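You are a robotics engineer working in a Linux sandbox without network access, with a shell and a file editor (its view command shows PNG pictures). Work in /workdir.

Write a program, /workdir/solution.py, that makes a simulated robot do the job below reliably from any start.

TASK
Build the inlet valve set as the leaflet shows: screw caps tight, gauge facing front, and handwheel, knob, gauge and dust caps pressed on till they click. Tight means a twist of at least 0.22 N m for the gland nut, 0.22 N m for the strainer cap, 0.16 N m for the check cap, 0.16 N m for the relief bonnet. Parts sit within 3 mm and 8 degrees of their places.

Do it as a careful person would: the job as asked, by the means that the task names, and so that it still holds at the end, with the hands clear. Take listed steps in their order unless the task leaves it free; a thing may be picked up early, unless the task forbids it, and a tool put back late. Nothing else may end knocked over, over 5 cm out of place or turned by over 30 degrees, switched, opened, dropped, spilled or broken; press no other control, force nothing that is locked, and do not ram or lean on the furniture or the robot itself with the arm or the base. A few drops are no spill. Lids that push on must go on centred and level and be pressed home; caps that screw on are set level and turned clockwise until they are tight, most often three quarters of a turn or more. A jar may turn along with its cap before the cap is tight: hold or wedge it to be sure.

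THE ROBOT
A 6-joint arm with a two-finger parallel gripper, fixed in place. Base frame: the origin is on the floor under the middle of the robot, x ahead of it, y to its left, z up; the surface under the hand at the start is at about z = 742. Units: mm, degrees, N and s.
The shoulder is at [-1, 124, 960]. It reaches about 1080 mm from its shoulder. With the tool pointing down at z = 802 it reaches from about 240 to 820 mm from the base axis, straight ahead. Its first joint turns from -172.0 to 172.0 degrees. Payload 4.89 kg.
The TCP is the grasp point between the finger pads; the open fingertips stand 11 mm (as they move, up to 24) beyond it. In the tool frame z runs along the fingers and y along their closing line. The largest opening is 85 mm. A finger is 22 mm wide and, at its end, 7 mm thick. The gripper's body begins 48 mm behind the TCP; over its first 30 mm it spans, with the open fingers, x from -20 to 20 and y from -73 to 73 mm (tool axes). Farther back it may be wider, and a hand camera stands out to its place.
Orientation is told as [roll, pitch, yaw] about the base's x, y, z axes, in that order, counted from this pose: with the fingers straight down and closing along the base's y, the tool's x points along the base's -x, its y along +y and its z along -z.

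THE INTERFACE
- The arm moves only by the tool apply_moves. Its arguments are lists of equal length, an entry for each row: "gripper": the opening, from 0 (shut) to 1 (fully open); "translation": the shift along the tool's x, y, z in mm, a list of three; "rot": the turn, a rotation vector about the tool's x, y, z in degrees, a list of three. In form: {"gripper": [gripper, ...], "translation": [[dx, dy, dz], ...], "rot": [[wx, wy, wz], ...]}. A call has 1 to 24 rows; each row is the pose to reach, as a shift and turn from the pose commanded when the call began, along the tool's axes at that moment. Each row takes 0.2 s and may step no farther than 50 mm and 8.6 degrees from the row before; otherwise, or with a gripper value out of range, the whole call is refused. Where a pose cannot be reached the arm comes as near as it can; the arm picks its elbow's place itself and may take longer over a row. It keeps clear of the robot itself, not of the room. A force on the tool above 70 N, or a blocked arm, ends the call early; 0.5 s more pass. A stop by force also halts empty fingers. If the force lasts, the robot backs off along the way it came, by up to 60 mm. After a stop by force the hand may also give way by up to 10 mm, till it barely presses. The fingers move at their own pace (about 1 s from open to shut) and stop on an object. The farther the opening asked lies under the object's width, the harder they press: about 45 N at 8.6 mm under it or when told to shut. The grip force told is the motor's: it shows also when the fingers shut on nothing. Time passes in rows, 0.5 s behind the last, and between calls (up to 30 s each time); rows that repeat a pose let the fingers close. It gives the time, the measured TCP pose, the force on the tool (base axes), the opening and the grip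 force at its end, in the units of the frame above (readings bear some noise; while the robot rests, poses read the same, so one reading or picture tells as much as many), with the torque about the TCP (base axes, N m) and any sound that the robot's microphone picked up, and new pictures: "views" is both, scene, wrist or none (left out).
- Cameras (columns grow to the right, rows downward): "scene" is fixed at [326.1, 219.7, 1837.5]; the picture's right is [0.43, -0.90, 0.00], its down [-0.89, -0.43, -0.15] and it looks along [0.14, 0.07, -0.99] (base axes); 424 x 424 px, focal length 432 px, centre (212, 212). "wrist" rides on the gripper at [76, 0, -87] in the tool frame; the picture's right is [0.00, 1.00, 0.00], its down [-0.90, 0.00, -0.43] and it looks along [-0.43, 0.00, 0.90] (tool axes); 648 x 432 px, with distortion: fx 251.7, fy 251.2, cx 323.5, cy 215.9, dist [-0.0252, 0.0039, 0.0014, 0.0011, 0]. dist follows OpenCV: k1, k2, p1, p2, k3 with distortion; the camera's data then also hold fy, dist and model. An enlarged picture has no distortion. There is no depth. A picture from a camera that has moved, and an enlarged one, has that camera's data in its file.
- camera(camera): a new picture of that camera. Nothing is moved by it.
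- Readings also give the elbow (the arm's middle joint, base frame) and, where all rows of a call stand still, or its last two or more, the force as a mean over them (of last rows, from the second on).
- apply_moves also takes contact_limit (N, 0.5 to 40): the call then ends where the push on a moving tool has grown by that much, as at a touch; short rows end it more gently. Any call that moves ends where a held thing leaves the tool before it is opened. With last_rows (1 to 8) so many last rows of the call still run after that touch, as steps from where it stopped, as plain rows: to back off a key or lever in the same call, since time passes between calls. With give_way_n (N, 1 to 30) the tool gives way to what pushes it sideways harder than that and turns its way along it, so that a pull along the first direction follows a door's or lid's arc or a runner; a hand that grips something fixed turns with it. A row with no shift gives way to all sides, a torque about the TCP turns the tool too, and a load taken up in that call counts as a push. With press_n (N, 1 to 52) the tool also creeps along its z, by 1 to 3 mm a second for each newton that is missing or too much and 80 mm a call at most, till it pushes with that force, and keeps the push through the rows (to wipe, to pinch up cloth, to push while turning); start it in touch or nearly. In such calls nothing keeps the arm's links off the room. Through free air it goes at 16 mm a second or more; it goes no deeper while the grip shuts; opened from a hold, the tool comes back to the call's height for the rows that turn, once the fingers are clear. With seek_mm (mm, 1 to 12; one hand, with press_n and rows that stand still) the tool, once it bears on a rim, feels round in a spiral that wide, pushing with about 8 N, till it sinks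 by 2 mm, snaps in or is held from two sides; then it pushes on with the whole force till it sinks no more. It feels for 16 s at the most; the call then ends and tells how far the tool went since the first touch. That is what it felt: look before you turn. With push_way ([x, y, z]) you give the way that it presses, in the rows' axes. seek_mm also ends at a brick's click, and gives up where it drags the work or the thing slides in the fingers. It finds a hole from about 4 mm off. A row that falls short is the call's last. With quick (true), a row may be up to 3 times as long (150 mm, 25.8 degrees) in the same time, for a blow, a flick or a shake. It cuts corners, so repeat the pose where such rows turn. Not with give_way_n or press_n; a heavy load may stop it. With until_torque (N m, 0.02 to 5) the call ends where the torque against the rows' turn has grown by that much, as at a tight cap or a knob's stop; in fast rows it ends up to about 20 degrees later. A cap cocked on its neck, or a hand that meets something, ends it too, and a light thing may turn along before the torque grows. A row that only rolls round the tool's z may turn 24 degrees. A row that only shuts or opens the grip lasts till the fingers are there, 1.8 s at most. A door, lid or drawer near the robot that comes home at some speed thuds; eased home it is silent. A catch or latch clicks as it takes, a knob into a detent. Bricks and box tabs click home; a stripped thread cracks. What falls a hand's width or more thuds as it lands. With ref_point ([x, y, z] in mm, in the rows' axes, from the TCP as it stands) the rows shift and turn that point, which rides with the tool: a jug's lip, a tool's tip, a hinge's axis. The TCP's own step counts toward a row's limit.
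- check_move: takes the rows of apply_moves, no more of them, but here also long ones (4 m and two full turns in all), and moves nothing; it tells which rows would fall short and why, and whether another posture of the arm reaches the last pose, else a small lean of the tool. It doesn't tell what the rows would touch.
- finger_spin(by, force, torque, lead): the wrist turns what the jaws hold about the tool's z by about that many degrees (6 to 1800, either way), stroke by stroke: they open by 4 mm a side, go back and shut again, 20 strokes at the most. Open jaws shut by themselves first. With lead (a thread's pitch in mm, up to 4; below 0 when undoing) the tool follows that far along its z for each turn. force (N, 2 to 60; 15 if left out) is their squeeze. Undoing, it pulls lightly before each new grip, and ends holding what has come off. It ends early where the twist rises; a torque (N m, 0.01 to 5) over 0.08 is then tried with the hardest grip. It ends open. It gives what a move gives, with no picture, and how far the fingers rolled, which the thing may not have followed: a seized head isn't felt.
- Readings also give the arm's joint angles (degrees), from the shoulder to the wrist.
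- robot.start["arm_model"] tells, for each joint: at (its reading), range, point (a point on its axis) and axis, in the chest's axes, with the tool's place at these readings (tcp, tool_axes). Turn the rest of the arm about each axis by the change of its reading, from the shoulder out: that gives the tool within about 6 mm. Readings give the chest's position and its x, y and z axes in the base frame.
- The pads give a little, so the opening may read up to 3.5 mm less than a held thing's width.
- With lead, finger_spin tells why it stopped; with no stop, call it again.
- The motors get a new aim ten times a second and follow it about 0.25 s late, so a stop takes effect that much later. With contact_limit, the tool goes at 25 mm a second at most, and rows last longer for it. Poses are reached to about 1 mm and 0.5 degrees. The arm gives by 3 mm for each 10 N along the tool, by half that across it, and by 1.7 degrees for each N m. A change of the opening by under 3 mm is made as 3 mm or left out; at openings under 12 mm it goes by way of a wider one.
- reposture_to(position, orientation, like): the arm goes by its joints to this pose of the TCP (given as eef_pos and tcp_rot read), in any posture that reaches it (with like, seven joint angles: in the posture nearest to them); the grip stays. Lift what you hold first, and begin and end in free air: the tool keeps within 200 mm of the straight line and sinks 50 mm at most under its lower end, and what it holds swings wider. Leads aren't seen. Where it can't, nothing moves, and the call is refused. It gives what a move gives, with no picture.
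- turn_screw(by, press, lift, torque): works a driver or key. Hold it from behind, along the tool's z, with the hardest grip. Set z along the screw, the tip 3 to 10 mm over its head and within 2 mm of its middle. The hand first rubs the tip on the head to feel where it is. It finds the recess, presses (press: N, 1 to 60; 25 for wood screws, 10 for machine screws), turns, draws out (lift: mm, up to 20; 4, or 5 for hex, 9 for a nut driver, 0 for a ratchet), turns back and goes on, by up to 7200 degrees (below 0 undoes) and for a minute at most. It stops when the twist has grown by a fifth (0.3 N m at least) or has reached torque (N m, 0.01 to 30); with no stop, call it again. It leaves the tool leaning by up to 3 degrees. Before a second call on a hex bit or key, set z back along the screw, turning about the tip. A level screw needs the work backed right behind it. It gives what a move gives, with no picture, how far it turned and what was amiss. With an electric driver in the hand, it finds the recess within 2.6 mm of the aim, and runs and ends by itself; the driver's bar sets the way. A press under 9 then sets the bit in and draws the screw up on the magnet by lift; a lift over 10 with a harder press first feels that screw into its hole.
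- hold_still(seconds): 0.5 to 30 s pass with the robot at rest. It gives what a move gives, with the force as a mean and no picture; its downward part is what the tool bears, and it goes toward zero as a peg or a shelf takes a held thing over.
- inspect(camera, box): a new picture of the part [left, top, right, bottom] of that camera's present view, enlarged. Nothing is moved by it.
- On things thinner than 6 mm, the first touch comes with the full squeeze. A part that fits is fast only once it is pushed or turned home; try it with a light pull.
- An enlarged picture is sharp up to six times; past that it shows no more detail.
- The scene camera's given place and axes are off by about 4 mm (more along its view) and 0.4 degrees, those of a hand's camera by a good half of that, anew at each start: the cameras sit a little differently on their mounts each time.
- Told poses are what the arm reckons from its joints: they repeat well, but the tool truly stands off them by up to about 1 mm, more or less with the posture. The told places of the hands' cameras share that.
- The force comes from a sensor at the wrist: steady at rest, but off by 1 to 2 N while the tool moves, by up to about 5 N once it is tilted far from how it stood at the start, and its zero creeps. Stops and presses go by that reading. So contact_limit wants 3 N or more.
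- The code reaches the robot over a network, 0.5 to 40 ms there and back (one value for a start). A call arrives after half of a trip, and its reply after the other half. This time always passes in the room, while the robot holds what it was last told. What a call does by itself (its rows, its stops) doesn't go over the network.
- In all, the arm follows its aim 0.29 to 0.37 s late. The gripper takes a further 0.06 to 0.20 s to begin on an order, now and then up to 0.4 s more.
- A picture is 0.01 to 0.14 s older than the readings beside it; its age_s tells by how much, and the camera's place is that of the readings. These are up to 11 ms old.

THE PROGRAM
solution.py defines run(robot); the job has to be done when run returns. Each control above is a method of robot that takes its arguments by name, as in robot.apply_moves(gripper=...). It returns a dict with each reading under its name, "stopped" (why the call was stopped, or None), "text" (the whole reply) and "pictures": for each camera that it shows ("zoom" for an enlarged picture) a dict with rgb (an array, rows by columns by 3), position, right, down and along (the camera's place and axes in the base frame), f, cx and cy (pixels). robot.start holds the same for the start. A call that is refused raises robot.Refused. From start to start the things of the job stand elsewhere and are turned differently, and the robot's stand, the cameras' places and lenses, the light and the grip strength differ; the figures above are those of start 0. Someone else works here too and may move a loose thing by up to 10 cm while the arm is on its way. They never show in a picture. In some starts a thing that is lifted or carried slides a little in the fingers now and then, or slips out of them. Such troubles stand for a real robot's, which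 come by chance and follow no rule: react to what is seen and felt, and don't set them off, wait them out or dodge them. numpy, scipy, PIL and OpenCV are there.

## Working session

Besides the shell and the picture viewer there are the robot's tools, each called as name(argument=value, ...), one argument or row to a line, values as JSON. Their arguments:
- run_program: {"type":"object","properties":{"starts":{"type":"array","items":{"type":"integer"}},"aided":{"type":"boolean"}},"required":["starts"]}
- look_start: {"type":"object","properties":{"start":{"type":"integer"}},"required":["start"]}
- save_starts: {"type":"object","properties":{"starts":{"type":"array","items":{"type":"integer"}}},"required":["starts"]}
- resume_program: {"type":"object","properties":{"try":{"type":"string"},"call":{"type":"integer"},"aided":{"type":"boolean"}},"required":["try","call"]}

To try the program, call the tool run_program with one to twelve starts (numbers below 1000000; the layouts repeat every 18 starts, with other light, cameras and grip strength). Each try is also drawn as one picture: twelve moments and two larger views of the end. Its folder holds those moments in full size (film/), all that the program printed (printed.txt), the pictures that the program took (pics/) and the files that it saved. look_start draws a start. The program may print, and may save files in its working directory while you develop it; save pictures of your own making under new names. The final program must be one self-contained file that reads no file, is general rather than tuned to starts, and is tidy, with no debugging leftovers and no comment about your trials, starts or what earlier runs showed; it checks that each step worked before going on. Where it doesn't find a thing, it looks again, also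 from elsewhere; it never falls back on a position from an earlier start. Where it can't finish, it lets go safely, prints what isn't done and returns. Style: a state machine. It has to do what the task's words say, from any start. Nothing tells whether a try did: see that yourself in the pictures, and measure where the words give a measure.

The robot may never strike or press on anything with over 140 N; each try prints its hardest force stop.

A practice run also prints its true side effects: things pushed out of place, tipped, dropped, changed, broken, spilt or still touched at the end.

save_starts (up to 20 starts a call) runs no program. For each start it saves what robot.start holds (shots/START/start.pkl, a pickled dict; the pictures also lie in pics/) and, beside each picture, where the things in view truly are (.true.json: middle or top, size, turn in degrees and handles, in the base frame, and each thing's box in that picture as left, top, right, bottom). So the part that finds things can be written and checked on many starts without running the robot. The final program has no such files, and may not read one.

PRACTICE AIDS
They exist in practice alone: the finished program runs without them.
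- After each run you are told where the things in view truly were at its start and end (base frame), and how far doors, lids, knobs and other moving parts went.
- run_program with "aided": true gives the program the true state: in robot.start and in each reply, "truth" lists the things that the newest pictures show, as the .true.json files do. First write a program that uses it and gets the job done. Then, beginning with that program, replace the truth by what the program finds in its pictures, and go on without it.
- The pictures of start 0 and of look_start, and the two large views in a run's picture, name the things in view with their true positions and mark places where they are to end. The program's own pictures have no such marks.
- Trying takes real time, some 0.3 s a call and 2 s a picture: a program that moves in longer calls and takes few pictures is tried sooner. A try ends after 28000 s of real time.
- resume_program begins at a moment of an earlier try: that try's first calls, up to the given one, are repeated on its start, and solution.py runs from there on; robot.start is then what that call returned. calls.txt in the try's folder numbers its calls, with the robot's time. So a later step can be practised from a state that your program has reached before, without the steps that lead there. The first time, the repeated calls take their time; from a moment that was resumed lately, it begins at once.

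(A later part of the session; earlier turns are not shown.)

```bash
cd /workdir && cat src/e_find.py
```

```text
# ----------------------------------------------------------------------------- finding things

# The board's frame has x to the right along the board, y away from the robot and z = 0 on its top.
BOARD = np.array([[-380.0, -70], [380, 260]])
BOARD_THICKNESS = 12.0
BENCH_HEIGHT = 750.0
WORK_AREA = np.array([[-490.0, -228], [560, 262]])
WALL = -545.0
BODY_ON_BOARD = Pose([0, 155, 0])
BODY_PLATE = (-164, 93, 164, 193, 5)  # blocks are given as left, front, right, back, height
PLATE_LABELS = [(x - 23, 99, x + 23, 113, 6) for x, _, _ in PORTS.values()]
BODY_BLOCKS = [(-150, 137, 150, 173, 41), (-108, 109, -90, 140, 32), (90, 109, 108, 140, 32)]
BLOCKS = [
    (*BOARD.ravel(), 0), BODY_PLATE, *BODY_BLOCKS,
    *((x, y, x + 29, y + 8, 8) for x in (-172, 143) for y in (84, 194)),  # the stops at the plate's corners
    *((x, y, x + 8, y + 29, 8) for x in (-173, 165) for y in (84, 173)),
    *((-340, 268 + y, 340, 520, 1.9 * y + 10) for y in range(0, 140, 10)),  # the leaning leaflet
    (440, 0, 720, 520, 90),  # the laundry
]
HOLDERS = [  # x, y, radius, height
    (-100, 0, 12.5, 9), (100, 0, 12.5, 9), (205, 150, 7.5, 9), (345, 150, 15, 16),
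    (-205, 150, 4, 10), (205, 75, 4, 10), (-275, 75, 9.5, 8), (205, 0, 15.5, 4),
]


def block(sides):
    return corners((*sides[:2], 0), sides[2:])


def disc(radius):
    return np.uint8(length(grid((-radius, -radius), (radius, radius), 1)) < radius + 0.5)


def grid(low, high, step):
    return np.stack(np.meshgrid(*(np.arange(a, b + 1e-6, step) for a, b in zip(low, high)), indexing="ij"), -1)


def within(points, low, high):
    return ((points >= low) & (points <= high)).all(-1)


class Terrain:
    """The heights of everything on the bench, in 1 mm cells of the board's frame."""

    LOW, HIGH = np.array([-700, -420]), np.array([720, 520])

    def __init__(self, board, hulls):
        self.board = board
        self.heights = np.full(self.HIGH - self.LOW, -BOARD_THICKNESS, np.float32)
        for sides in BLOCKS:
            self.stamp(block(sides))
        for x, y, radius, height in HOLDERS:
            self.stamp(Solid([(radius, 0), (radius, height)], Pose([x, y, 0])).hulls()[0])
        for hull in hulls:
            self.stamp(board.local(hull))
        self.grown = {0: self.heights}

    def stamp(self, points):
        cells = np.int32(np.round(np.clip(points[:, :2], self.LOW, self.HIGH - 1) - self.LOW))
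        low, high = cells.min(0), cells.max(0) + 1
        patch = self.heights[low[0]:high[0], low[1]:high[1]]
        raised = cv2.fillConvexPoly(patch.copy(), cv2.convexHull((cells - low)[:, ::-1]), float(points[:, 2].max()))
        np.maximum(patch, raised, out=patch)

    def height(self, points, margin=0):
        """The z of the highest thing within the margin of each point."""
        if margin not in self.grown:
            self.grown[margin] = cv2.dilate(self.heights, disc(margin))
        cells = np.int32(np.round(np.clip(self.board.local(points)[..., :2], self.LOW, self.HIGH - 1) - self.LOW))
        return self.grown[margin][cells[..., 0], cells[..., 1]] + self.board.p[2]

    def lift(self, points, margin=0):
        """How far the points have to rise to be above all that is within the margin of them."""
        return (self.height(points, margin) - points[:, 2]).max()

    def from_wall(self, points):
        return self.board.local(points)[:, 0].min() - WALL

    def clearance(self, points):
        """How far the points are clear of things at their sides; below 0 if they run into something."""
        clear = -1
        for margin in (0, 2, 4, 7, 12):
            if self.lift(points, margin) > 0 or self.from_wall(points) < margin:
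                break
            clear = margin
        return clear

    def hides(self, points, eye):
        rays = points[:, None] + np.arange(20, 170, 5)[:, None] * unit(eye - points)[:, None]
        return (self.height(rays) > rays[..., 2]).any(1)


def match_board(views, step=5.0):
    """The pose of the wooden rectangle that best matches the views, and how well it does (up to 1)."""
    cells = grid((-500, -1200, BENCH_HEIGHT), (1400, 1200, BENCH_HEIGHT), step)[:, :, 0]
    wood = np.zeros(cells.shape[:2], np.float32)
    for view in views:
        redness, seen = sample(view.tones(1.0), view.project(cells))[..., 1], view.sees(cells)
        middling, high = np.percentile(view.tones(1.0)[..., 1], (40, 96))
        wood = np.maximum(wood, np.float32(seen * np.clip(3 * (redness - middling) / (high - middling) - 0.7, 0, 1)))
    half = (BOARD[1] - BOARD[0]) / 2
    patch = grid((-460, -460, 0), (460, 460, 0), step)[:, :, 0]

    def match(yaw):
        axes = turn(yaw * Z)
        outside = (np.abs(patch @ axes)[..., :2] - half).max(-1)
        template = np.float32(np.clip(-outside / step, -1, 1) * (outside < 40))
        scores = cv2.filter2D(wood, -1, template, borderType=cv2.BORDER_CONSTANT) / (outside < 0).sum()
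        middle = cells[np.unravel_index(scores.argmax(), scores.shape)]
        if axes[:, 1] @ middle < 0:
            axes = turn(180 * Z) @ axes
        return scores.max(), yaw, Pose(middle - axes[:, :2] @ BOARD.mean(0), axes)

    rough = max(map(match, np.arange(0, 180, 6.0)))[1]
    score, _, pose = max(map(match, rough + np.arange(-4, 4.1, 0.5)))
    return pose, score


def match_body(views, rough):
    """The share of the body's edges found, with the body's pose and the camera's offset on its mount."""
    def attempt(offset):
        for view in views:
            view.pose = view.told
        body, _ = fit(BODY, views, rough @ Pose(offset), [10, 10, 0, 0, 0, 1.5], (9, 6, 4, 3))
        change, share = align(BODY, views, lambda change: body.nudged(change[:6]),
                              [5, 5, 5, 0, 0, 1, 3, 3, 3, 0.3, 0.3, 0.3], (3, 3, 2, 2, 1.5, 1.2, 0.8, 0.4, 0.2),
                              camera=lambda change, view: view.told.nudged(change[6:]))
        return share, body.nudged(change[:6]), change[6:]

    found = []
    for side in (0 * X, -Y, Y, -X, X):
        found = best_first(found + [attempt(8 * side + height * Z) for height in (-7, 0, 7)])
        if found[0][0] > 0.47:
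            break
    return found[0]


def colour_cast(views, board):
    """How the hue of the board's wood differs from the usual one."""
    points = board(grid((-370, -60, 0), (370, 80, 0), 10).reshape(1, -1, 3))
    tones = np.vstack([sample(view.tones(0.8), view.project(points))[view.sees(points)] for view in views])
    return np.median(tones, 0)[1:] - USUAL_WOOD


def right_way_up(part, pose):
    """The same pose with the axis upward, if the part is alike at both ends."""
    if part.reversible and pose.axis[2] < 0:
        return pose @ Pose(part.shape.height * Z, DOWN)
    return pose


@functools.cache
def likeness_table(part_hues):
    """How much each hue (see View.hues) speaks for a part, before each backdrop (see Finder.backdrop)."""
    hues = grid((-2.56, -2.56), (2.54, 2.54), 0.02).reshape(-1, 2)

    def distance(hue):
        span = np.subtract(hue[1], hue[0])
        return length(hues - hue[0] - np.clip((hues - hue[0]) @ span / (span @ span), 0, 1)[:, None] * span)

    own = np.min([distance(hue) for hue in part_hues], 0)
    bench = np.minimum(distance(WOOD), distance(TABLE)).clip(0, 0.15 + 0.08 * length(part_hues).max())
    other = np.minimum(bench, [bench, distance(PLATE), distance(GREY), distance(BRASS)])
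    return np.float32(np.clip(0.45 + 1.5 * (other - own) / (other + own + 0.02), 0, 1))


def best_first(scored):
    return sorted(scored, key=lambda entry: -entry[0])


def silhouette(outlines, size):
    mask = np.zeros((size, size), np.uint8)
    for outline in outlines:
        cv2.fillConvexPoly(mask, cv2.convexHull(np.int32(16 * outline)), 1, shift=4)
    return mask


def doubled(x, y):
    """Vectors at twice the angles of these, so that opposite ones count alike."""
    return np.stack([x * x - y * y, 2 * x * y], -1)


def edge_directions(view, point):
    """For each pixel of a view: the direction (see doubled) across the edges within about a mm of it."""
    blur = view.blur(point)
    down, right = np.gradient(view.tones(blur) * np.float32(blur), axis=(0, 1))
    field = doubled(right, down).sum(2) / ((right ** 2 + down ** 2).sum(2, keepdims=True) + 0.03 ** 2)
    return cv2.GaussianBlur(field, (0, 0), 0.7 * view.scale(point))


class Patch:
    """The square of a view round a point, resampled at some pixels for each mm."""

    def __init__(self, view, point, half, density):
        self.view, self.density = view, density
        self.size = 2 * int(half * density) + 1
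        self.step = view.scale(point) / density
        self.origin = view.project(point) - self.size // 2 * self.step

    def cut(self, image):
        return sample(image, self.origin + self.step * np.indices((self.size, self.size)).T)

    def project(self, points):
        return (self.view.project(points) - self.origin) / self.step

    def masks(self, shape, pose):
        """Where the shape shows, and the band round that."""
        inside = silhouette(self.project(pose(shape.hulls)), self.size)
        if shape.bore.any():
            top, foot = (silhouette([self.project(pose(shape.bore + z * Z))], self.size) for z in (shape.height, 0))
            inside -= inside & top & foot
        return inside > 0, cv2.dilate(inside, disc(int(3.4 * self.density))) > inside

    def template(self, shape, pose, edges):
        """Weights that set the shape's silhouette against the band round it and, if asked, follow its edges."""
        inside, band = self.masks(shape, pose)
        weights = np.zeros((self.size, self.size, 3 if edges else 1), np.float32)
        weights[..., 0] = inside / max(inside.sum(), 1) - band / max(band.sum(), 1)
        if edges:
            points, tangents = shape.edges(pose.local(self.view.pose.p), 2.0)
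            pixels = self.project(pose(points))
            along = unit(self.project(pose(points + 0.1 * tangents)) - pixels)
            columns, rows = np.int32(np.clip(pixels + 0.5, 0, self.size - 1)).T
            np.add.at(weights[..., 1:], (rows, columns), 2 * doubled(-along[:, 1], along[:, 0]) / len(points))
        return weights


class Finder:
    """Finds parts in a set of views by their colour, their silhouette and their edges."""

    def __init__(self, views, terrain, cast, covers=None):
        self.views, self.terrain, self.cast = views, terrain, cast
        self.covers = covers or [(terrain, Pose())]
        self.colours = {view: np.int32(self.backdrop(view)) * 256 ** 2 + view.hues(cast) for view in views}
        self.hues = self.maps = None

    def backdrop(self, view):
        """For each pixel of a view, what is there if no part is: bench (0), plate (1), label (2) or body (3)."""
        board, kinds = self.terrain.board, np.zeros(view.rgb.shape[:2], np.uint8)
        brass = [*BODY_ON_BOARD(BODY.hulls), *map(block, BODY_BLOCKS)]
        for kind, hulls in enumerate(([block(BODY_PLATE)], map(block, PLATE_LABELS), brass), 1):
            for hull in map(board, hulls):
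                if view.pose.local(hull)[:, 2].min() > 10:
                    cv2.fillConvexPoly(kinds, cv2.convexHull(np.int32(view.project(hull))), kind)
        return kinds

    def likeness(self, view, part):
        """For each pixel of a view: how much its hue speaks for the part."""
        if part.hues != self.hues:
            self.hues = part.hues
            self.maps = {view: likeness_table(part.hues).take(colours) for view, colours in self.colours.items()}
        return self.maps[view]

    def on_plate(self, point):
        """Whether a part at this point has the grey plate behind it, so that edges have to stand in for colour."""
        x, y, z = self.terrain.board.local(point)
        left, front, right, back, _ = BODY_PLATE
        return left < x < right and front - 20 < y < back and z < 40

    def witnesses(self, point):
        """The nearest views that show a point."""
        around = point + 9 * np.vstack([np.eye(3), -np.eye(3)[:2]])
        views = [view for view in self.views
                 if view.sees(around, 15).all() and self.terrain.hides(around, view.pose.p).mean() < 0.5]
        return sorted(views, key=lambda view: length(view.pose.p - point))[:3]

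    def spots(self, part):
        """The spots on the bench over which the part's colour shows."""
        board = self.terrain.board
        ground = board(grid((*WORK_AREA[0], 0), (*WORK_AREA[1], 0), 4)[:, :, 0])
        ground[..., 2] = self.terrain.height(ground)
        peak = np.zeros(ground.shape[:2])
        for height in (4, 0.7 * part.shape.height):
            points = ground + height * Z
            seen = np.array([view.sees(points) for view in self.views])
            alike = [sample(self.likeness(view, part), view.project(points)) for view in self.views]
            alike = (seen * alike).sum(0) / np.maximum(seen.sum(0), 1.5)
            peak = np.maximum(peak, ndimage.gaussian_filter(alike, 1.4) - ndimage.gaussian_filter(alike, 7))
        peak *= ground[..., 2] < board.p[2] + 45
        best = (peak == ndimage.maximum_filter(peak, 7)) & (peak > 0.12)
        return ground[best][np.argsort(-peak[best])][:36]

    def guesses(self, part, spot, edges):
        """Scored poses near a spot in which the part covers its colour best and, if asked, lies along edges."""
        shape = part.shape
        shifts = grid((-24, -24, -16), (24, 24, 12), 2)[:, :, ::2].reshape(-1, 3)
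        centre = spot + shape.middle / 2
        frames = []
        for view in self.witnesses(centre):
            small, large = (Patch(view, centre, 1.3 * shape.bound + extra, 0.6) for extra in (6, 42))
            layers = [self.likeness(view, part)] + ([edge_directions(view, centre)] if edges else [])
            frames.append((small, np.dstack([large.cut(layer) for layer in layers]),
                           large.project(centre + shifts)[None] - small.size // 2))
        found = []
        for tilt in [0, *shape.sides()] + [180] * (not part.reversible):
            yaws = [0] if shape.round and tilt % 180 == 0 else range(0, 180 if part.reversible else 360, 15)
            best = []
            for yaw in yaws:
                pose = shape.resting(self.terrain.board.R @ turn(yaw * Z) @ turn(tilt * X), spot)
                scores = -0.004 * np.abs(shifts[:, 2])
                for small, layers, offsets in frames:
                    matches = cv2.matchTemplate(layers, small.template(shape, pose, edges), cv2.TM_CCORR)
                    scores = scores + sample(matches, offsets)[0] / len(frames)
                best.append((scores.max(), pose.shifted(shifts[scores.argmax()])))
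            scores = np.array([score for score, _ in best])
            found += [best[k] for k in np.flatnonzero(scores == ndimage.maximum_filter(scores, 7, mode="wrap"))]
        return best_first(found)[:4]

    def refine(self, part, guess, views):
        """Lays a guess on the edges, at rest as guessed or else leaning on something, and rates it."""
        level, _ = fit(part.shape, views, guess, [3, 3, 3, 0, 0, 8], (2, 1, 0.5, 0.25), covers=self.covers)
        leaning, _ = fit(part.shape, views, guess, [3, 3, 3, 8, 8, 8], (2, 1.3, 0.8, 0.5, 0.25), covers=self.covers)
        doubt = 0.02 if abs(guess.axis[2]) < 0.9 else 0.1 + 0.2 * (angle_between(leaning.axis, level.axis) < 8)
        rated = [(self.rate(part, level, views), level), (self.rate(part, leaning, views) - doubt, leaning)]
        return best_first(rated)[0]

    def rate(self, part, pose, views):
        return np.mean([self.mark(part, pose, view) for view in views])

    def mark(self, part, pose, view):
        """How well the part in this pose explains a view: about 2 if it is there, and about 1 or less if not."""
        shape = part.shape
        trace = Trace(view, shape, pose, 1.0, self.covers)
        if len(trace.points) <= 5:
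            return 0.0
        share = trace.firmness().mean()

        patch = Patch(view, pose(shape.middle), 1.2 * shape.bound + 6, 2.0)
        inside, band = patch.masks(shape, pose)
        alike, tones = patch.cut(self.likeness(view, part)), patch.cut(view.tones(view.blur(pose.p)))
        contrast = alike[inside].mean() - alike[band].mean()
        if GREY in part.hues and self.on_plate(pose(shape.middle)):
            contrast = max(contrast, share)

        slope = np.hypot(*map(length, np.gradient(tones, axis=(0, 1))))
        edges = slope ** 4 / (slope ** 4 + 0.08 ** 4) * cv2.dilate(np.uint8(inside), disc(3))
        drawn = np.zeros(inside.shape, np.uint8)
        drawn[tuple(np.int32(np.clip(patch.project(pose(trace.points)) + 0.5, 0, patch.size - 1)).T[::-1])] = 1
        explained = (edges * cv2.dilate(drawn, disc(2))).sum() / (edges.sum() + 1)

        shades = tones[..., 0] - (tones[band, :2].sum(1).mean() - self.cast[0] - USUAL_WOOD[0])
        amiss = abs(shades[inside].mean() - np.clip(shades[inside].mean(), *part.shade))
        if not shape.round:
            dial = pose @ shape.solids[-1].pose
            facing = np.sign(dial.local(view.pose.p)[2])
            whiteness = np.median(sample(shades, patch.project(dial(12 * RING + 11 * facing * Z))[None]))
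            amiss -= facing * np.clip(whiteness - 0.1, -0.2, 0.2)
        return share + contrast + 0.5 * explained - amiss

    def candidates(self, part, spots, expected=()):
        """Rated poses of the part, from the expected ones and from guesses near the spots; the best come first."""
        guesses = []
        for score, pose in best_first(guess for spot in spots for guess in self.guesses(part, spot, len(spots) < 4)):
            if score > 0.25 and not any(similar(pose, other, 6) for other in guesses):
                guesses.append(pose)
        found = []
        for guess in [*expected, *guesses[:12]]:
            views = self.witnesses(guess(part.shape.middle))
            if views:
                found.append(self.refine(part, guess, views))
        return best_first(found)

    def sort_out(self, parts):
        """A pose for each of the parts, or None; the surest sightings claim their spots first."""
        sightings = []
        for part in parts:
            for rating, pose in self.candidates(part, self.spots(part)):
                middle = pose(part.shape.middle)
                if rating > 0.9 and within(self.terrain.board.local(middle)[:2], *WORK_AREA):
                    doubt = 0.25 * sum(length(middle - miss) < 15 for miss in part.misses)
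                    detour = 1e-5 * length(middle - self.terrain.board(BODY_ON_BOARD(SITES[part.site])))
                    sightings.append((rating - doubt - detour, part, pose))
        poses = dict.fromkeys(parts)
        for _, part, pose in best_first(sightings):
            if not poses[part] and not any(place and overlap(part.shape, pose, other.shape, place)
                                           for other, place in poses.items()):
                poses[part] = right_way_up(part, pose)
        return poses

    def on_site(self, part, seat, perch):
        """The part's pose if it shows in its seat, or up to the height of the perch over that; else None."""
        shape, found = part.shape, []
        pose, _ = fit(shape, self.views, seat, [0.7, 0.7, 0.7, 1, 1, 3], (1, 0.5, 0.25), covers=self.covers)
        found.append((self.presence(part, pose) + 0.1, pose))
        for height in np.linspace(0, perch, int(perch / 5) + 2):
            pose, _ = fit(shape, self.views, seat.shifted(height * Z), [3, 3, 3, 8, 8, 8], (3, 2, 1, 0.5, 0.25),
                          covers=self.covers)
            found.append((self.presence(part, pose), pose))
        rating, pose = best_first(found)[0]
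        return pose if rating > 0.58 else None

    def presence(self, part, pose):
        """Like a rating, for a part that may be mostly covered: 1 or more if it is there, and about 0 if not.

        Its edges and its colour speak for it; edges that it should hide speak against it.
        """
        shape, marks = part.shape, []
        for view in self.views:
            edges = Trace(view, shape, pose, 1.0, self.covers).firmness()
            points = pose(shape.surface)
            points = points[view.shows(points, [(shape, pose), *self.covers])]
            if len(edges) <= 5 or not len(points):
                continue
            colour = sample(self.likeness(view, part), view.project(points)[None]).mean()
            if shape.patterned:
                lines = view.project(points[:, None] + np.linspace(-1.5, 1.5, 7)[:, None] * pose.axis)
                colour *= np.mean(np.ptp(sample(view.tones(0.8)[..., 0], lines), axis=1) > 0.05)
            unhidden = []
            for cover, place in self.covers:
                trace = Trace(view, cover, place, 1.0, [entry for entry in self.covers if entry[0] is not cover])
                unhidden += list(trace.firmness()[~view.shows(place(trace.points), [(shape, pose)])])
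            marks.append(edges.mean() + colour - np.mean(unhidden or 0))
        return sum(marks) / len(self.views)
```

```bash
cd /workdir && cat src/h_fitter.py src/c_parts.py; cat dev/t_plate.py dev/hook_plate.py dev/cases.py
```

```text
# ------------------------------------------------------------------------ moves and looks


class Fitter:
    """What is known of the bench, and the moves and looks that the job's states share."""

    LANE = 50.0  # parts are carried along this line in front of the body, and not over its open ports
    HEADROOM = 22.0  # the room under a carried part, which may slide down in the fingers

    def __init__(self, robot):
        self.robot = robot
        self.arm = Arm(robot)
        self.eye = Eye(self.arm)
        self.parts = leaflet()
        self.board = self.body = self.terrain = self.cast = None
        self.load = self.held = None  # the part in the fingers, and its pose in the tool's axes

    def place_body(self, body):
        self.body, self.board = body, body @ BODY_ON_BOARD.inverse()
        self.terrain = self.terrain_without()

    def place_part(self, part, pose):
        part.pose = pose
        self.terrain = self.terrain_without()

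    def terrain_without(self, *absent):
        """The bench with the body and the fitted parts in full detail, and a plain hull round each loose part."""
        hulls = list(self.body(BODY.hulls))
        for part in self.parts:
            if part.pose and part not in absent:
                hulls += map(part.pose, part.shape.hulls if part.done else [part.shape.skin])
        return Terrain(self.board, hulls)

    def seat(self, part):
        return self.body @ Pose(SITES[part.site] + part.seat * Z)

    def stack(self, part):
        """The shapes and poses of a part's port and of what has been fitted there before it."""
        port = (PORT if part.site in PORTS else NIPPLE, self.body @ Pose(SITES[part.site]))
        earlier = self.parts[:self.parts.index(part)]
        return [port] + [(other.shape, other.pose) for other in earlier if other.site == part.site]

    def attitude(self, yaw):
        """The tool's axes with the fingers down; at yaw 0 the camera is on the robot's side."""
        return self.board.R @ turn((90 + yaw) * Z) @ DOWN

    def outline(self, tool):
        """Points all over the wrist, the hand and its load, or else over all that its fingers can sweep."""
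        if self.load:
            return np.vstack([arm_skin(tool, self.arm.gap), (tool @ self.held)(self.load.shape.bulk)])
        return arm_skin(tool, *np.linspace(0, max(self.arm.gap, self.arm.opening), 4))

    def over(self, tool, room, margin=4):
        """The tool pose, raised till there is that much room under the hand and its load."""
        return tool.shifted(max(self.terrain.lift(self.outline(tool), margin) + room, 0) * Z)

    def travel(self, *goals):
        """Goes straight up, over everything on the way through the goals, and straight down to the last one."""
        start, end = self.arm.aim, goals[-1]
        way = [tool.shifted(max(20 - self.terrain.from_wall(self.outline(tool)), 0) * self.board.R[:, 0])
               for tool in map(uncramped, waypoints([start, *goals]))]
        way = [start, *way, end]
        needed = np.array([self.over(tool, self.HEADROOM if self.load else 14, 20).p[2] for tool in way])
        if not self.load:
            needed = np.maximum(needed, self.board.p[2] + 115)
        heights = np.minimum(np.maximum.accumulate(needed), np.maximum.accumulate(needed[::-1])[::-1])
        way = [Pose([*tool.p[:2], height], tool.R) for tool, height in zip(way, heights)]
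        self.arm.move(*way, end, stride=28 if self.load else 42)
        self.check_grip()

    def carry_to_body(self, goal):
        start, end = self.board.local([self.arm.aim(self.held.p), goal(self.held.p)])
        if length((end - start)[:2]) < 50:
            return self.travel(goal)
        back = self.board.R[:, 1]
        return self.travel(self.arm.aim.shifted(min(self.LANE - start[1], 0) * back),
                           goal.shifted((self.LANE - end[1]) * back - end[2] * Z), goal)

    def holding(self):
        return self.load is not None and self.arm.gap > self.arm.opening + 2

    def check_grip(self):
        if self.load and not self.holding():
            raise Setback("the fingers are empty")

    def take(self, part, hold, tool):
        """From over a part, with open fingers: goes down to the tool pose and grips."""
        arm = self.arm
        if arm.feel(tool.p[2] - arm.pose.p[2], limit=5, stride=4):
            if arm.pose.p[2] > tool.p[2] + 2.5:
                raise Setback("the fingers met something on their way down")
            arm.move(arm.pose.shifted(1.5 * Z))
        arm.grip(hold.width - 9)
        if not hold.width - 4.5 < arm.gap < hold.width + 3:
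            arm.grip(max(arm.gap, hold.width) + 8)
            raise Setback("the fingers didn't close on the part as expected")
        self.load = part
        self.held = hold.tool.inverse().shifted(arm.pose.local(tool.p) * [1, 0, 1])
        self.place_part(part, None)

    def take_again(self, part):
        """Grips a part where it has been put in."""
        hold = hold_from_above(part)
        tool = Pose(part.pose.p + hold.tool.p, self.attitude(0))
        self.arm.opening = hold.width + 12
        self.travel(self.over(tool, 8))
        self.take(part, hold, tool)

    def open_fingers(self):
        """Lets go of the load where it is."""
        part, pose = self.load, self.arm.pose @ self.held
        self.load = None
        self.place_part(part, pose)
        self.arm.grip(self.arm.gap + 12)

    def withdraw(self):
        """Takes the empty hand straight up. Leaving a thing that both fingers touched may feel like a slip."""
        goal = self.over(self.arm.aim.shifted(5 * Z), 14)
        try:
            self.arm.move(goal, stride=25)
        except Slip:
            self.arm.move(goal, stride=25)

    def look_round(self, point, height, box, variant):
        """Enlarged views of a box of points, from two places at a height from which the point shows."""
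        yaws = np.roll([0, 70, -70, 130, -130], -(variant % 3))
        tools = [Pose([*point[:2], height], self.attitude(yaw)) @ Pose([-10, side, 0])
                 for yaw in yaws for side in (50, -50, 0, 100, -100, 140, -140)]
        tools = [self.over(tool, 20) for tool in tools if self.terrain.from_wall(self.outline(tool)) > 10]
        terrain = self.terrain_without(*(part for part in self.parts if not part.done))
        tools = sorted(filter(reachable, tools),
                       key=lambda tool: terrain.hides(point + 8 * RING, tool(self.eye.on_tool.p)).mean() > 0.3)
        pair = next(((first, second) for first, second in itertools.combinations(tools, 2)
                     if length(first(self.eye.on_tool.p) - second(self.eye.on_tool.p)) > 80), None)
        if pair is None:
            raise Setback("there is no place to look from")
        views = []
        for tool in sorted(pair, key=lambda tool: length(tool.p - self.arm.pose.p)):
            self.travel(tool)
            views.append(self.eye.zoom(box))
        return views

    def measure_load(self):
        """Looks how the load sits in the fingers: as last seen, slid down, or swung between the pads."""
        shape, tool = self.load.shape, self.arm.pose
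        taken, axes = tool @ self.held, swing(tool.axis, -Z) @ tool.R
        views = [self.eye.close_up(shape, taken.shifted(-4 * Z), 12)]
        pads = tool((fingertip(self.arm.gap) - 6) * Z)

        def rated(guess, slack, doubt):
            pose, share = fit(shape, views, guess, slack, (slack[2] + 0.4, 0.8, 0.4, 0.2), axes)
            return share - doubt, pose

        furthest = min(taken(shape.skin)[:, 2].max() - pads[2] + 6, 25)
        found = [rated(taken, [0.7, 0.5, 0.4, 0.3, 0.3, 0], 0)]
        found += [rated(taken.shifted(-drop * Z), [0.5, 0.5, 1, 0.3, 0.3, 0], 0.06 + 0.003 * drop)
                  for drop in np.arange(-2, furthest, 2)]
        slid = best_first(found)[0][1]
        found.append(rated(slid, [2, 0.5, 2, 0.5, 4, 0], 0.15))
        found += [rated(slid.turned(turn(side * axes @ tilt), pads), [2, 1, 2, 1.5, 4, 0], 0.22)
                  for tilt in (4 * X, 7 * Y, 14 * Y) for side in (-1, 1)]
        self.held = tool.inverse() @ best_first(found)[0][1]

    def measure_stack(self, part, views, covers=()):
        """Refines the stack (see there) from views of it: the body has some play, and the arm isn't exact."""
        (port, pose), *fitted = self.stack(part)
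        seen, _ = fit(port, views, pose, [1, 1, 0, 0, 0, 0], (1.2, 0.7, 0.4, 0.2), covers=[*fitted, *covers])
        return [(shape, place.shifted(seen.p - pose.p)) for shape, place in [(port, pose), *fitted]]

    def measure_target(self):
        """Looks where the load has to go in: the middle of its port, or of the part that guides it."""
        part = self.load
        covers = [(part.shape, self.arm.pose @ self.held)]
        points = np.vstack([pose(shape.skin) for shape, pose in self.stack(part)])
        views = [self.eye.zoom(np.vstack([points + 4 * side for side in RING[::5]]))]
        stack = self.measure_stack(part, views, covers)
        target = stack[0][1]
        for guide in self.parts:
            for shape, pose in stack if guide.name == part.onto else ():
                if shape is guide.shape:
                    others = [entry for entry in stack if entry[0] is not shape]
                    target, _ = fit(shape, views, pose, [0.4, 0.4, 0, 0, 0, 0], (0.6, 0.3, 0.2), covers=covers + others)
        return np.array([*target.p[:2], self.seat(part).p[2]])

    def lower(self, level, allowance):
        """Feels down till the TCP is within the allowance of a level, working round what is in the way."""
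        arm, unloaded = self.arm, self.arm.force
        for attempt in range(6):
            if attempt in (2, 4):
                arm.seek(12)
            else:
                arm.feel(min(level - arm.aim.p[2] - 1.5, -1), limit=8 if attempt else 5, stride=2)
            self.check_grip()
            if arm.pose.p[2] < level + allowance:
                return
            sideways = (arm.force - unloaded) * [1, 1, 0]
            if length(sideways) > 2:
                arm.follow([arm.aim.shifted(unit(sideways) * min(0.3 + 0.1 * length(sideways), 1))] * 2)
        raise Setback("the part doesn't go in")

    def push(self, force, depth):
        """Pushes down in short steps till something clicks, the force is reached or the depth is used up."""
        arm = self.arm
        lowest = arm.pose.p[2] - depth
        for _ in range(30):
            if arm.clicked or arm.force[2] > force or arm.pose.p[2] < lowest:
                break
            if arm.follow([arm.aim.shifted(-step * Z) for step in (1, 2, 2)]):
                break


# ------------------------------------------------------------------- the kit and the leaflet

PORTS = {name: np.array([66.0 * k, 0, 0]) for k, name in enumerate(("stop", "filter", "check", "relief", "gauge"), -2)}
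NIPPLES = {"inlet": np.array([-99.0, -46, 0]), "drain": np.array([99.0, -46, 0])}
SITES = {**PORTS, **NIPPLES}
PORT_TOP = 66.0
PORT = lathe((20.6, 49), (20.1, 50.3), (15.5, 50.3), (16.2, 52.3), (16.2, 64.3), (14.7, 66), (12.2, 66),
             (10.9, 64.5), (10.9, 46))
NIPPLE = lathe((14.3, 34), (14.1, 42.5), (10.3, 42.5), (10.4, 54.5), (8.9, 56), (6.7, 56), (6.7, 42.5))
BODY = Shape(*(Solid((PORT if name in PORTS else NIPPLE).solids[0].profile, Pose(at)) for name, at in SITES.items()))


def tube(inner, outer, height, chamfer, **looks):
    return lathe((inner + chamfer, 0), (outer - chamfer, 0), (outer, chamfer), (outer, height - chamfer),
                 (outer - chamfer, height), (inner + chamfer, height), (inner, height - chamfer), (inner, chamfer),
                 **looks)


def plunger(height):
    return lathe((0, 0), (9.2, 0), (10.35, 2), (10.35, 10), (4, 10), (4, height - 2), (2.8, height), (0, height))


def screw_cap(*crown):
    return lathe((17, 0), (19.7, 0), *crown)


SHAPES = dict(
    bush=tube(4.9, 10.3, 16, 1.1),
    basket=lathe((0, 0), (9.3, 0), (10.35, 1.1), (10.35, 32.9), (9.3, 34), (8.2, 34), (8.2, 2), (0, 2)),
    poppet=plunger(34), piston=plunger(52),
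    spindle=lathe((0, 0), (2.8, 0), (4.2, 2), (4.2, 8), (9.2, 8), (10.2, 9.2), (10.2, 20), (4.9, 20), (4.9, 43.8),
                  (3.4, 44.2), (3.4, 50.6), (2.6, 52), (0, 52)),
    seal=lathe((11, 0), (15.8, 0), (15.8, 4.7), (11, 4.7)),
    cspring=lathe((4.5, 0), (6.7, 0), (6.7, 27.5), (4.5, 27.5), patterned=True),
    rspring=tube(4.3, 8.1, 32.8, 1.3, patterned=True),
    collar=tube(4.85, 10, 8.1, 0.7),
    nut=screw_cap((19.9, 27.2), (18.9, 28.4), (5.6, 28.4), (5.4, 26), (17, 24)),
    scap=screw_cap((19.7, 22.2), (15.2, 22.4), (15.2, 33.8), (14, 36.7), (0, 36.7),
                   (0, 34), (12, 34), (12, 19), (17, 19)),
    ccap=screw_cap((19.8, 18.2), (13.1, 18.3), (13, 37.1), (12, 38.7), (0, 38.7),
                   (0, 35), (10, 35), (10, 14), (17, 14)),
    bonnet=screw_cap((19.7, 18.5), (15, 18.7), (15, 53.2), (14, 54.5), (4.7, 54.5), (4.7, 61.9), (3.2, 63.5),
                     (0, 63.5), (0, 50), (11, 50), (11, 14), (17, 14)),
    wheel=lathe((4, 0), (20.6, 0), (21.1, 9), (20.7, 10.1), (0, 14), (0, 9), (4, 9)),
    knob=lathe((4, 0), (16.6, 0), (17, 9.8), (14.5, 15.7), (0, 16), (0, 9), (4, 9)),
    gauge=Shape(Solid([(0, 0), (9, 0), (10.3, 1.5), (10.3, 16), (15.2, 16), (15.2, 21), (14.2, 23), (6, 23),
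                       (6, 32), (0, 32)]),
                Solid([(0, -11.2), (23.2, -11.2), (25, -9.5), (25, 9.7), (22.2, 11), (0, 11)],
                      Pose([0, 0, 56], turn(90 * X)))),
    dust=lathe((11, 0), (13.2, 0), (13.2, 17), (12.2, 18), (0, 18), (0, 15), (11, 15)),
)

# Hues as redness and yellowness (see View.tones), from how they show in glare to how they show in shade.
WOOD, TABLE, PLATE = ((0.16, 0.26), (0.25, 0.55)), ((-0.14, -0.02), (-0.07, 0.09)), ((-0.04, -0.03), (-0.02, 0.01))
GREY, BRASS = ((0.01, -0.02), (0.06, 0.14)), ((0.09, 0.4), (0.33, 1.45))
ORANGE, YELLOW = ((0.27, 0.42), (0.7, 1.6)), ((0.07, 0.55), (0.25, 2.0))
GREEN, BLUE, RED = ((-0.26, 0.05), (-0.9, 0.2)), ((-0.2, -0.36), (-0.67, -1.3)), ((0.25, 0.13), (1.4, 0.8))
USUAL_WOOD = np.array([0.2, 0.35])
# The range of a grey part's log brightness against the wood.
WHITE, STEEL, BLACK, ANY_SHADE = (0.4, 9), (-0.15, 0.9), (-9, 0), (-9, 9)


@dataclass(eq=False)
class Part:
    """A part of the kit, with its place in the leaflet and what is known of it so far."""

    name: str
    shape: Shape
    hues: tuple
    site: str
    seat: float  # height of its foot over the board once it is fitted
    tip: float  # height of the fingertips over its foot when it is taken from above
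    onto: str = None  # the part that it has to be centred on, if that isn't the body
    torque: float = 0.0  # the twist at which it is tight, if it screws on
    clicks: bool = False
    snug: bool = False  # whether it hugs the part that it goes onto, and has to be slid down
    reversible: bool = False
    shade: tuple = ANY_SHADE
    stands: bool = True  # whether it can safely be stood on the bench
    pose: Pose = None
    fastened: bool = False
    done: bool = False
    setbacks: int = 0
    misses: list = field(default_factory=list)  # where a close look didn't bear out a sighting
    fumbles: list = field(default_factory=list)  # the tool poses at which picking it has failed

    @property
    def allowance(self):
        """How far over its seat it may stand when it has been put in, but not yet fastened."""
        return 15.0 if self.snug else 8.0 if self.torque else 3.5 if self.clicks else 2.5


def leaflet():
    """The parts in the order in which the leaflet fits them."""
    S = SHAPES
    return [
        Part("seat bush", S["bush"], (GREY,), "stop", 48, 10, reversible=True, shade=WHITE),
        Part("strainer basket", S["basket"], (GREY,), "filter", 48, 22, shade=STEEL),
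        Part("check poppet", S["poppet"], (GREY,), "check", 48, 21, shade=WHITE),
        Part("relief piston", S["piston"], (ORANGE,), "relief", 48, 32),
        Part("tap spindle", S["spindle"], (BRASS,), "stop", 56, 28, stands=False),
        Part("filter seal", S["seal"], (GREEN,), "filter", 66, 1, "strainer basket", snug=True, reversible=True),
        Part("gauge seal", S["seal"], (GREEN,), "gauge", 66, 1, reversible=True),
        Part("check spring", S["cspring"], (GREY,), "check", 58, 13, "check poppet", reversible=True, shade=STEEL),
        Part("relief spring", S["rspring"], (YELLOW,), "relief", 58, 16, "relief piston", reversible=True),
        Part("spring collar", S["collar"], (BRASS,), "relief", 91, 1.5, "relief piston", reversible=True),
        Part("gland nut", S["nut"], (BRASS,), "stop", 51.3, 11, torque=0.22),
        Part("strainer cap", S["scap"], (GREY,), "filter", 51.3, 24, torque=0.22, shade=BLACK),
        Part("check cap", S["ccap"], (GREY,), "check", 51.3, 21, torque=0.16, shade=STEEL),
        Part("relief bonnet", S["bonnet"], (BRASS,), "relief", 51.3, 30, torque=0.16),
        Part("handwheel", S["wheel"], (BLUE,), "stop", 99.6, 1.5, "gland nut", clicks=True),
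        Part("test knob", S["knob"], (RED,), "relief", 106.5, 2, "relief bonnet", clicks=True),
        Part("pressure gauge", S["gauge"], (GREY, BRASS), "gauge", 55.2, 48, clicks=True),
        Part("blue dust cap", S["dust"], (BLUE,), "inlet", 42.7, 5, clicks=True),
        Part("red dust cap", S["dust"], (RED,), "drain", 42.7, 5, clicks=True),
    ]


from dev.cases import *
P=pickle.load(open('dev/plate_poses.pkl','rb')); ims=[]
for k,j in enumerate(cases()):
    if sys.argv[1:] and str(k) not in sys.argv: continue
    V=j.get(); part=j.part; sh=part.shape; T=j.terrain_without(part); F=Finder(V,T,j.cast); true=Pose(*P[k])
    ok=lambda p:length(p(sh.middle)-true(sh.middle))<2.5 and (abs(p.axis@true.axis) if part.reversible else p.axis@true.axis)>.99
    spot=j.body([j.body.local(j.c)[0]+5,-52,5]); t=time.time()
    g=F.guesses(part,spot,True); c=F.candidates(part,[spot]); t=time.time()-t
    neg=[F.candidates(q,[spot]) for q in j.parts if GREY in q.hues and q is not part and q.shape.round]
    print('%2d %-15s'%(k,part.name),'guess',' '.join('%.2f(%.0f)'%(s,length(p(sh.middle)-true(sh.middle))) for s,p in g),'| cand',' '.join('%.2f%s'%(s,'*'*int(ok(p))) for s,p in c),'| other parts',' '.join('%.2f'%(n[0][0] if n else 0) for n in neg),'%.1fs'%t)
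    ims.append(draw(V[0],[(sh,c[0][1])] if c else []))
mosaic(ims,'/tmp/v/x.png',6,260)
_S={}
_GREY=('seat bush','strainer basket','check poppet','check spring','strainer cap','check cap')
def _HOOK(job,st):
    arm=job.arm; part=job.part
    if not _S:
        rng=np.random.default_rng(int(abs(job.robot.start['pictures']['scene']['position'][0])*10))
        _S['todo']={n:rng.uniform(38,62) for n in _GREY}
        old=job.carry_to_body
        def carry(goal):
            y=_S['todo'].pop(job.part.name,None)
            if not y: return old(goal)
            old(goal.shifted(-(y+job.body.local(goal.p)[1])*job.board.R[:,1]-25*Z))
            o=arm.opening; arm.grip(arm.gap+8); arm.grip(o); raise Slip('EXP dropped')
        job.carry_to_body=carry
    if st is State.LOCATE and 'cut' not in _S:
        _S['cut']=1
        for p in job.parts:
            if p.name not in _GREY: p.done=p.fastened=True; p.site='inlet'
    if st is State.RECOVER and part.setbacks>4:
        print('EXP GIVE UP',part.name)
        t=job.robot.truth[part.name][0]; c=np.array(t['centre']); log('EXP true',job.body.local(c),t.get('tilt'))
        job.load=None; job.withdraw()
        try: job.look_round(c,c[2]+135,c+ball_skin(part.shape.bound+22),0)
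        except Setback: pass
        part.pose=Pose(c-part.shape.middle); part.done=part.fastened=True; part.site='inlet'
        if part.name=='check poppet': job.parts[7].done=job.parts[7].fastened=True; job.parts[7].site='inlet'
        job.terrain=job.terrain_without()
        return State.NEXT_STEP
from dev.lib import *
import os
def cases():
    for run in sorted(os.path.basename(d) for d in glob.glob('/workdir/runs/023*')):
        R=Run(run); M=list(moments(R))
        for j in M:
            if j.state=='RECOVER' and j.part.setbacks>4 and len(j.ns)==2:
                T=[t for l in R.log if l[0]<=j.n1 for t in l[3].get('truth') or [] if t['name']==j.part.name][-1]
                j.c=np.array(T['centre']); j.T=T; j.R=R; j.run=run
                j.surv=[m for m in M if m.state=='SURVEY' and m.part.name==j.part.name and m.surveys>0]; j.first=[m for m in M if m.state=='SURVEY'][0]
                yield j
def panos(R,m): return [thaw(n[2]) for n in R.notes if n[0]=='pano' and m.n<n[1]<=m.n1]
```

```bash
cd /workdir && cat dev/t_find.py dev/lib.py dev/edit.py py; ls runs | tail -30
```

```text
from dev.lib import *
from multiprocessing import Pool
cv2.setNumThreads(1)
def one(i):
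    res={}
    B,V,ter,cast=setup(i); T=data(i,'things')[0][1]
    if not any(t['name']=='pressure gauge' for t in T): T.append(dict(name='pressure gauge',centre=B([345,150,42.5]),tilt=0))
    close=sys.argv[1]=='close'; F=Finder(V,ter,cast)
    if close: cl=data(i,'close')
    for p in leaflet():
        nm=TRUE.get(p.name,p.name)
        if p.name=='gauge seal' or nm=='dust cap': continue
        if close:
            vs=[(v,e[0]) for v,e in cl if e[0]['name']==nm][:2]
            if not vs: continue
            F=Finder([v for v,t in vs],ter,cast); c=np.array(vs[0][1]['centre']); c[2]=ter.height(c); c=F.candidates(p,[c])
        else: c=F.candidates(p,F.spots(p))
        def ok(pose):
            a=angle_between(pose.axis,Z); return any(t['name']==nm and length(pose(p.shape.middle)-t['centre'])<(2.5 if close else 4) and (abs(a-t['tilt'])<(4 if close else 12) or p.reversible and abs(180-a-t['tilt'])<4) for t in T) and (p.shape.round or pose.R[:,0]@B.R[:,0]>.99)
        def on(pose): return any(length(pose(p.shape.middle)-t['centre'])<30 for t in T)
        g=[x[0] for x in c if ok(x[1])]+[0]; b=[x[0] for x in c if not ok(x[1]) and on(x[1])]+[0]; f=[x[0] for x in c if not on(x[1])]+[0]
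        res[p.name]=(g[0],max(b[0],f[0]))
    return res
R=Pool(2).map(one,STARTS)
for k in R[0]: print('%-16s'%k,' '.join('%3d/%3d'%tuple(100*np.array(r[k]))+('!' if r[k][0]<r[k][1]+.03 else ' ') for r in R if k in r))
import glob,pickle,sys,time,json
sys.path.insert(0,'/workdir')
from dev.mosaic import mosaic
PIXEL_SHIFT=0.5
exec(compile(''.join(open(f).read() for f in sorted(glob.glob('/workdir/src/*.py'))),'all.py','exec'))
np.set_printoptions(precision=2,suppress=True,linewidth=200)
def draw(view,items,im=None,up=1):
    if im is None: im=cv2.resize(view.rgb,None,fx=up,fy=up,interpolation=cv2.INTER_CUBIC)
    for shape,pose in items:
        pts,_=shape.edges(pose.local(view.pose.p),max(.3,5/up/view.scale(pose.p))); pts=pose(pts); pts=pts[view.sees(pts)]
        for u,v in (view.project(pts)+.5)*up-.5: cv2.circle(im,(int(u*16),int(v*16)),10,(255,0,255),-1,cv2.LINE_AA,4)
    return im
def load(run):
    o,yaw,T,out=pickle.load(open(f'/workdir/runs/{run}/data.pkl','rb'))
    return Pose(o,turn(yaw*Z)),T,[(n,View(p,tool=tool_pose(r),gap=r['finger_gap'])) for n,p,t,r in out]
def energy(items,rs,zs,cover=None):
    E=np.zeros((len(zs),len(rs))); N=E+1e-6
    a=np.linspace(0,2*np.pi,72,endpoint=False); ring=np.column_stack([np.cos(a),np.sin(a),0*a]); tg=np.column_stack([-np.sin(a),np.cos(a),0*a])
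    for v,pose in items:
        t=v.tones(0.9)
        for i,z in enumerate(zs):
            P=rs[:,None,None]*ring+z*Z
            uv=v.project(pose(P)); al=unit(v.project(pose(P+.1*tg))-uv); n=al[...,::-1]*[1,-1]
            g=length((sample(t,uv+.7*n)-sample(t,uv-.7*n))*[1,1.6,1.3]); h=length((sample(t,uv+.7*al)-sample(t,uv-.7*al))*[1,1.6,1.3])
            g=np.maximum(g-2*h,0); ok=v.sees(pose(P))
            E[i]+=(ok*g/(g+.12)).sum(1); N[i]+=ok.sum(1)
    return E/N
def show_energy(E,rs,zs,prof=None,S=30):
    from scipy import ndimage as nd
    pk=(E==nd.maximum_filter(E,(15,5)))&(E>0.35*E.max())
    print(' '.join('(%.2f,%.1f):%.2f'%(rs[j],zs[i],E[i,j]) for i,j in zip(*np.nonzero(pk))))
    im=cv2.resize(E[::-1]/E.max(),(int((rs[-1]-rs[0])*S),int((zs[-1]-zs[0])*S)))
    im=cv2.applyColorMap(np.uint8(255*im),cv2.COLORMAP_INFERNO)
    if prof is not None: cv2.polylines(im,[np.int32([[(r-rs[0])*S,(zs[-1]-z)*S] for r,z in prof])],False,(0,255,0))
    return im
def truth(i):
    T=json.load(open(f'/workdir/shots/{i%18}/pics/000_scene.true.json'))['things']
    s=[np.array(t['centre']) for t in T if t['name']=='fibre seal']
    o=(s[0]+s[1])/2; o[2]-=11.5
    return Pose(o,turn(heading(s[1]-s[0])*Z)),T
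class Run:
    def __init__(s,name):
        s.d=f'/workdir/runs/{name}'; s.log,s.notes=pickle.load(open(s.d+'/log.pkl','rb')); s.by={l[0]:l for l in s.log}
    def view(s,n,mount=np.zeros(6)):
        kind=s.by[n][1]; fs=sorted(glob.glob(f'{s.d}/pics/*_%s.json'%('zoom' if kind=='inspect' else 'wrist')),key=lambda x:int(x.split('/')[-1].split('_')[0]))[kind!='inspect':]
        f=fs[[l[0] for l in s.log if l[1]==kind and l[2]['camera']=='wrist'].index(n)]; p=json.load(open(f)); p['rgb']=cv2.imread(f[:-4]+'png')[...,::-1].copy()
        r=s.by[n][3]; return View(p,np.array(mount),tool_pose(r),r['finger_gap'])
STARTS=(18,20,22,26,29,30,31,32,33,34)
KIND={'seat bush':'bush','strainer basket':'basket','check poppet':'poppet','relief piston':'piston','tap spindle':'spindle','check spring':'cspring','relief spring':'rspring','spring collar':'collar','gland nut':'nut','strainer cap':'scap','check cap':'ccap','relief bonnet':'bonnet','tap handwheel':'wheel','test knob':'knob','pressure gauge':'gauge','dust cap':'dust','fibre seal':'seal'}
def thaw(d):
    v=View.__new__(View); v.__dict__.update(d); v.rgb=cv2.imdecode(d['rgb'],1); v.blurred={}; v.heed=np.float32(1)
    for k in('told','pose','tool'): setattr(v,k,Pose(*d[k]))
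    return v
def data(i,kind):
    notes=pickle.load(open(f'/workdir/runs/011_start{i}/log.pkl','rb'))[1]
    return [(d and thaw(d),e) for k,d,e in notes if k==kind]

def setup(i):
    S=data(i,'survey'); B=Pose(*S[0][1]); V=[v for v,e in S]; body=B@BODY_ON_BOARD
    pts=B(grid((-370,-60,0),(370,80,0),10).reshape(-1,3))
    cast=np.median(np.vstack([sample(v.tones(.8),v.project(pts)[None])[0][v.sees(pts)] for v in V]),0)[1:]-USUAL_WOOD
    for v in V:
        v.rgb=v.rgb[22:,12:1765]; v.centre=v.centre-[12,22]; v.size=np.array(v.rgb.shape[1::-1]); v.blurred={}
    return B,V,Terrain(B,body(BODY.hulls)),cast
TRUE={'filter seal':'fibre seal','gauge seal':'fibre seal','handwheel':'tap handwheel','blue dust cap':'dust cap','red dust cap':'dust cap'}
def melt(x):
    if isinstance(x,tuple) and x and x[0]=='Pose': return Pose(*x[1:])
    if isinstance(x,tuple) and x and x[0]=='arr': return np.array(x[1])
    if isinstance(x,list): return [melt(y) for y in x]
    return x
class Fake: pass
def moments(R,state=None,part=None):
    """(job-like, zoom views in that state) for each entry into a state"""
    S=[n for n in R.notes if n[0]=='state']
    for a,b in zip(S,S[1:]+[(0,10**9)]):
        if state not in (None,a[2]) or part not in (None,a[3]): continue
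        j=Job.__new__(Job); j.parts=leaflet(); s=a[4]
        for p,d in zip(j.parts,s['parts']):
            for k,v in d.items(): setattr(p,k,melt(v))
        for k,v in s['job'].items(): setattr(j,k,next(p for p in j.parts if p.name==v[1]) if isinstance(v,tuple) and v and v[0]=='Part' else melt(v))
        j.mount=np.array(s['mount']); j.n=a[1]; j.n1=b[1]; j.state=a[2]
        j.ns=[l[0] for l in R.log if a[1]<l[0]<=b[1] and l[1]=='inspect']
        j.get=lambda j=j:[R.view(n,j.mount) for n in j.ns]
        yield j
def sub(name,*pairs):
    import glob
    p=glob.glob(f'/workdir/src/{name}*')[0] if '/' not in name else name; s=open(p).read()
    for a,b in zip(pairs[::2],pairs[1::2]):
        assert s.count(a)==1,(p,s.count(a),a)
        s=s.replace(a,b)
    open(p,'w').write(s)
def span(name,start,end,new):
    import glob
    p=glob.glob(f'/workdir/src/{name}*')[0]; s=open(p).read()
    assert s.count(start)==1,(p,s.count(start),start)
    a=s.index(start); b=s.index(end,a+1) if end else len(s)
    open(p,'w').write(s[:a]+new+s[b:])
#!/bin/bash
export PYTHONPATH=$PYTHONPATH:/workdir OMP_NUM_THREADS=1 OPENBLAS_NUM_THREADS=1
cd /workdir; exec python3 "$@"
018_start9
019_start10
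019_start14
019_start16
019_start17
019_start3
019_start7
020_start14
021_start108
021_start109
021_start111
021_start114
021_start115
021_start117
021_start118
021_start124
022_start200
022_start202
022_start203
022_start206
022_start209
022_start210
022_start211
022_start212
023_start1
023_start15
023_start16
023_start17
023_start7
023_start9
```

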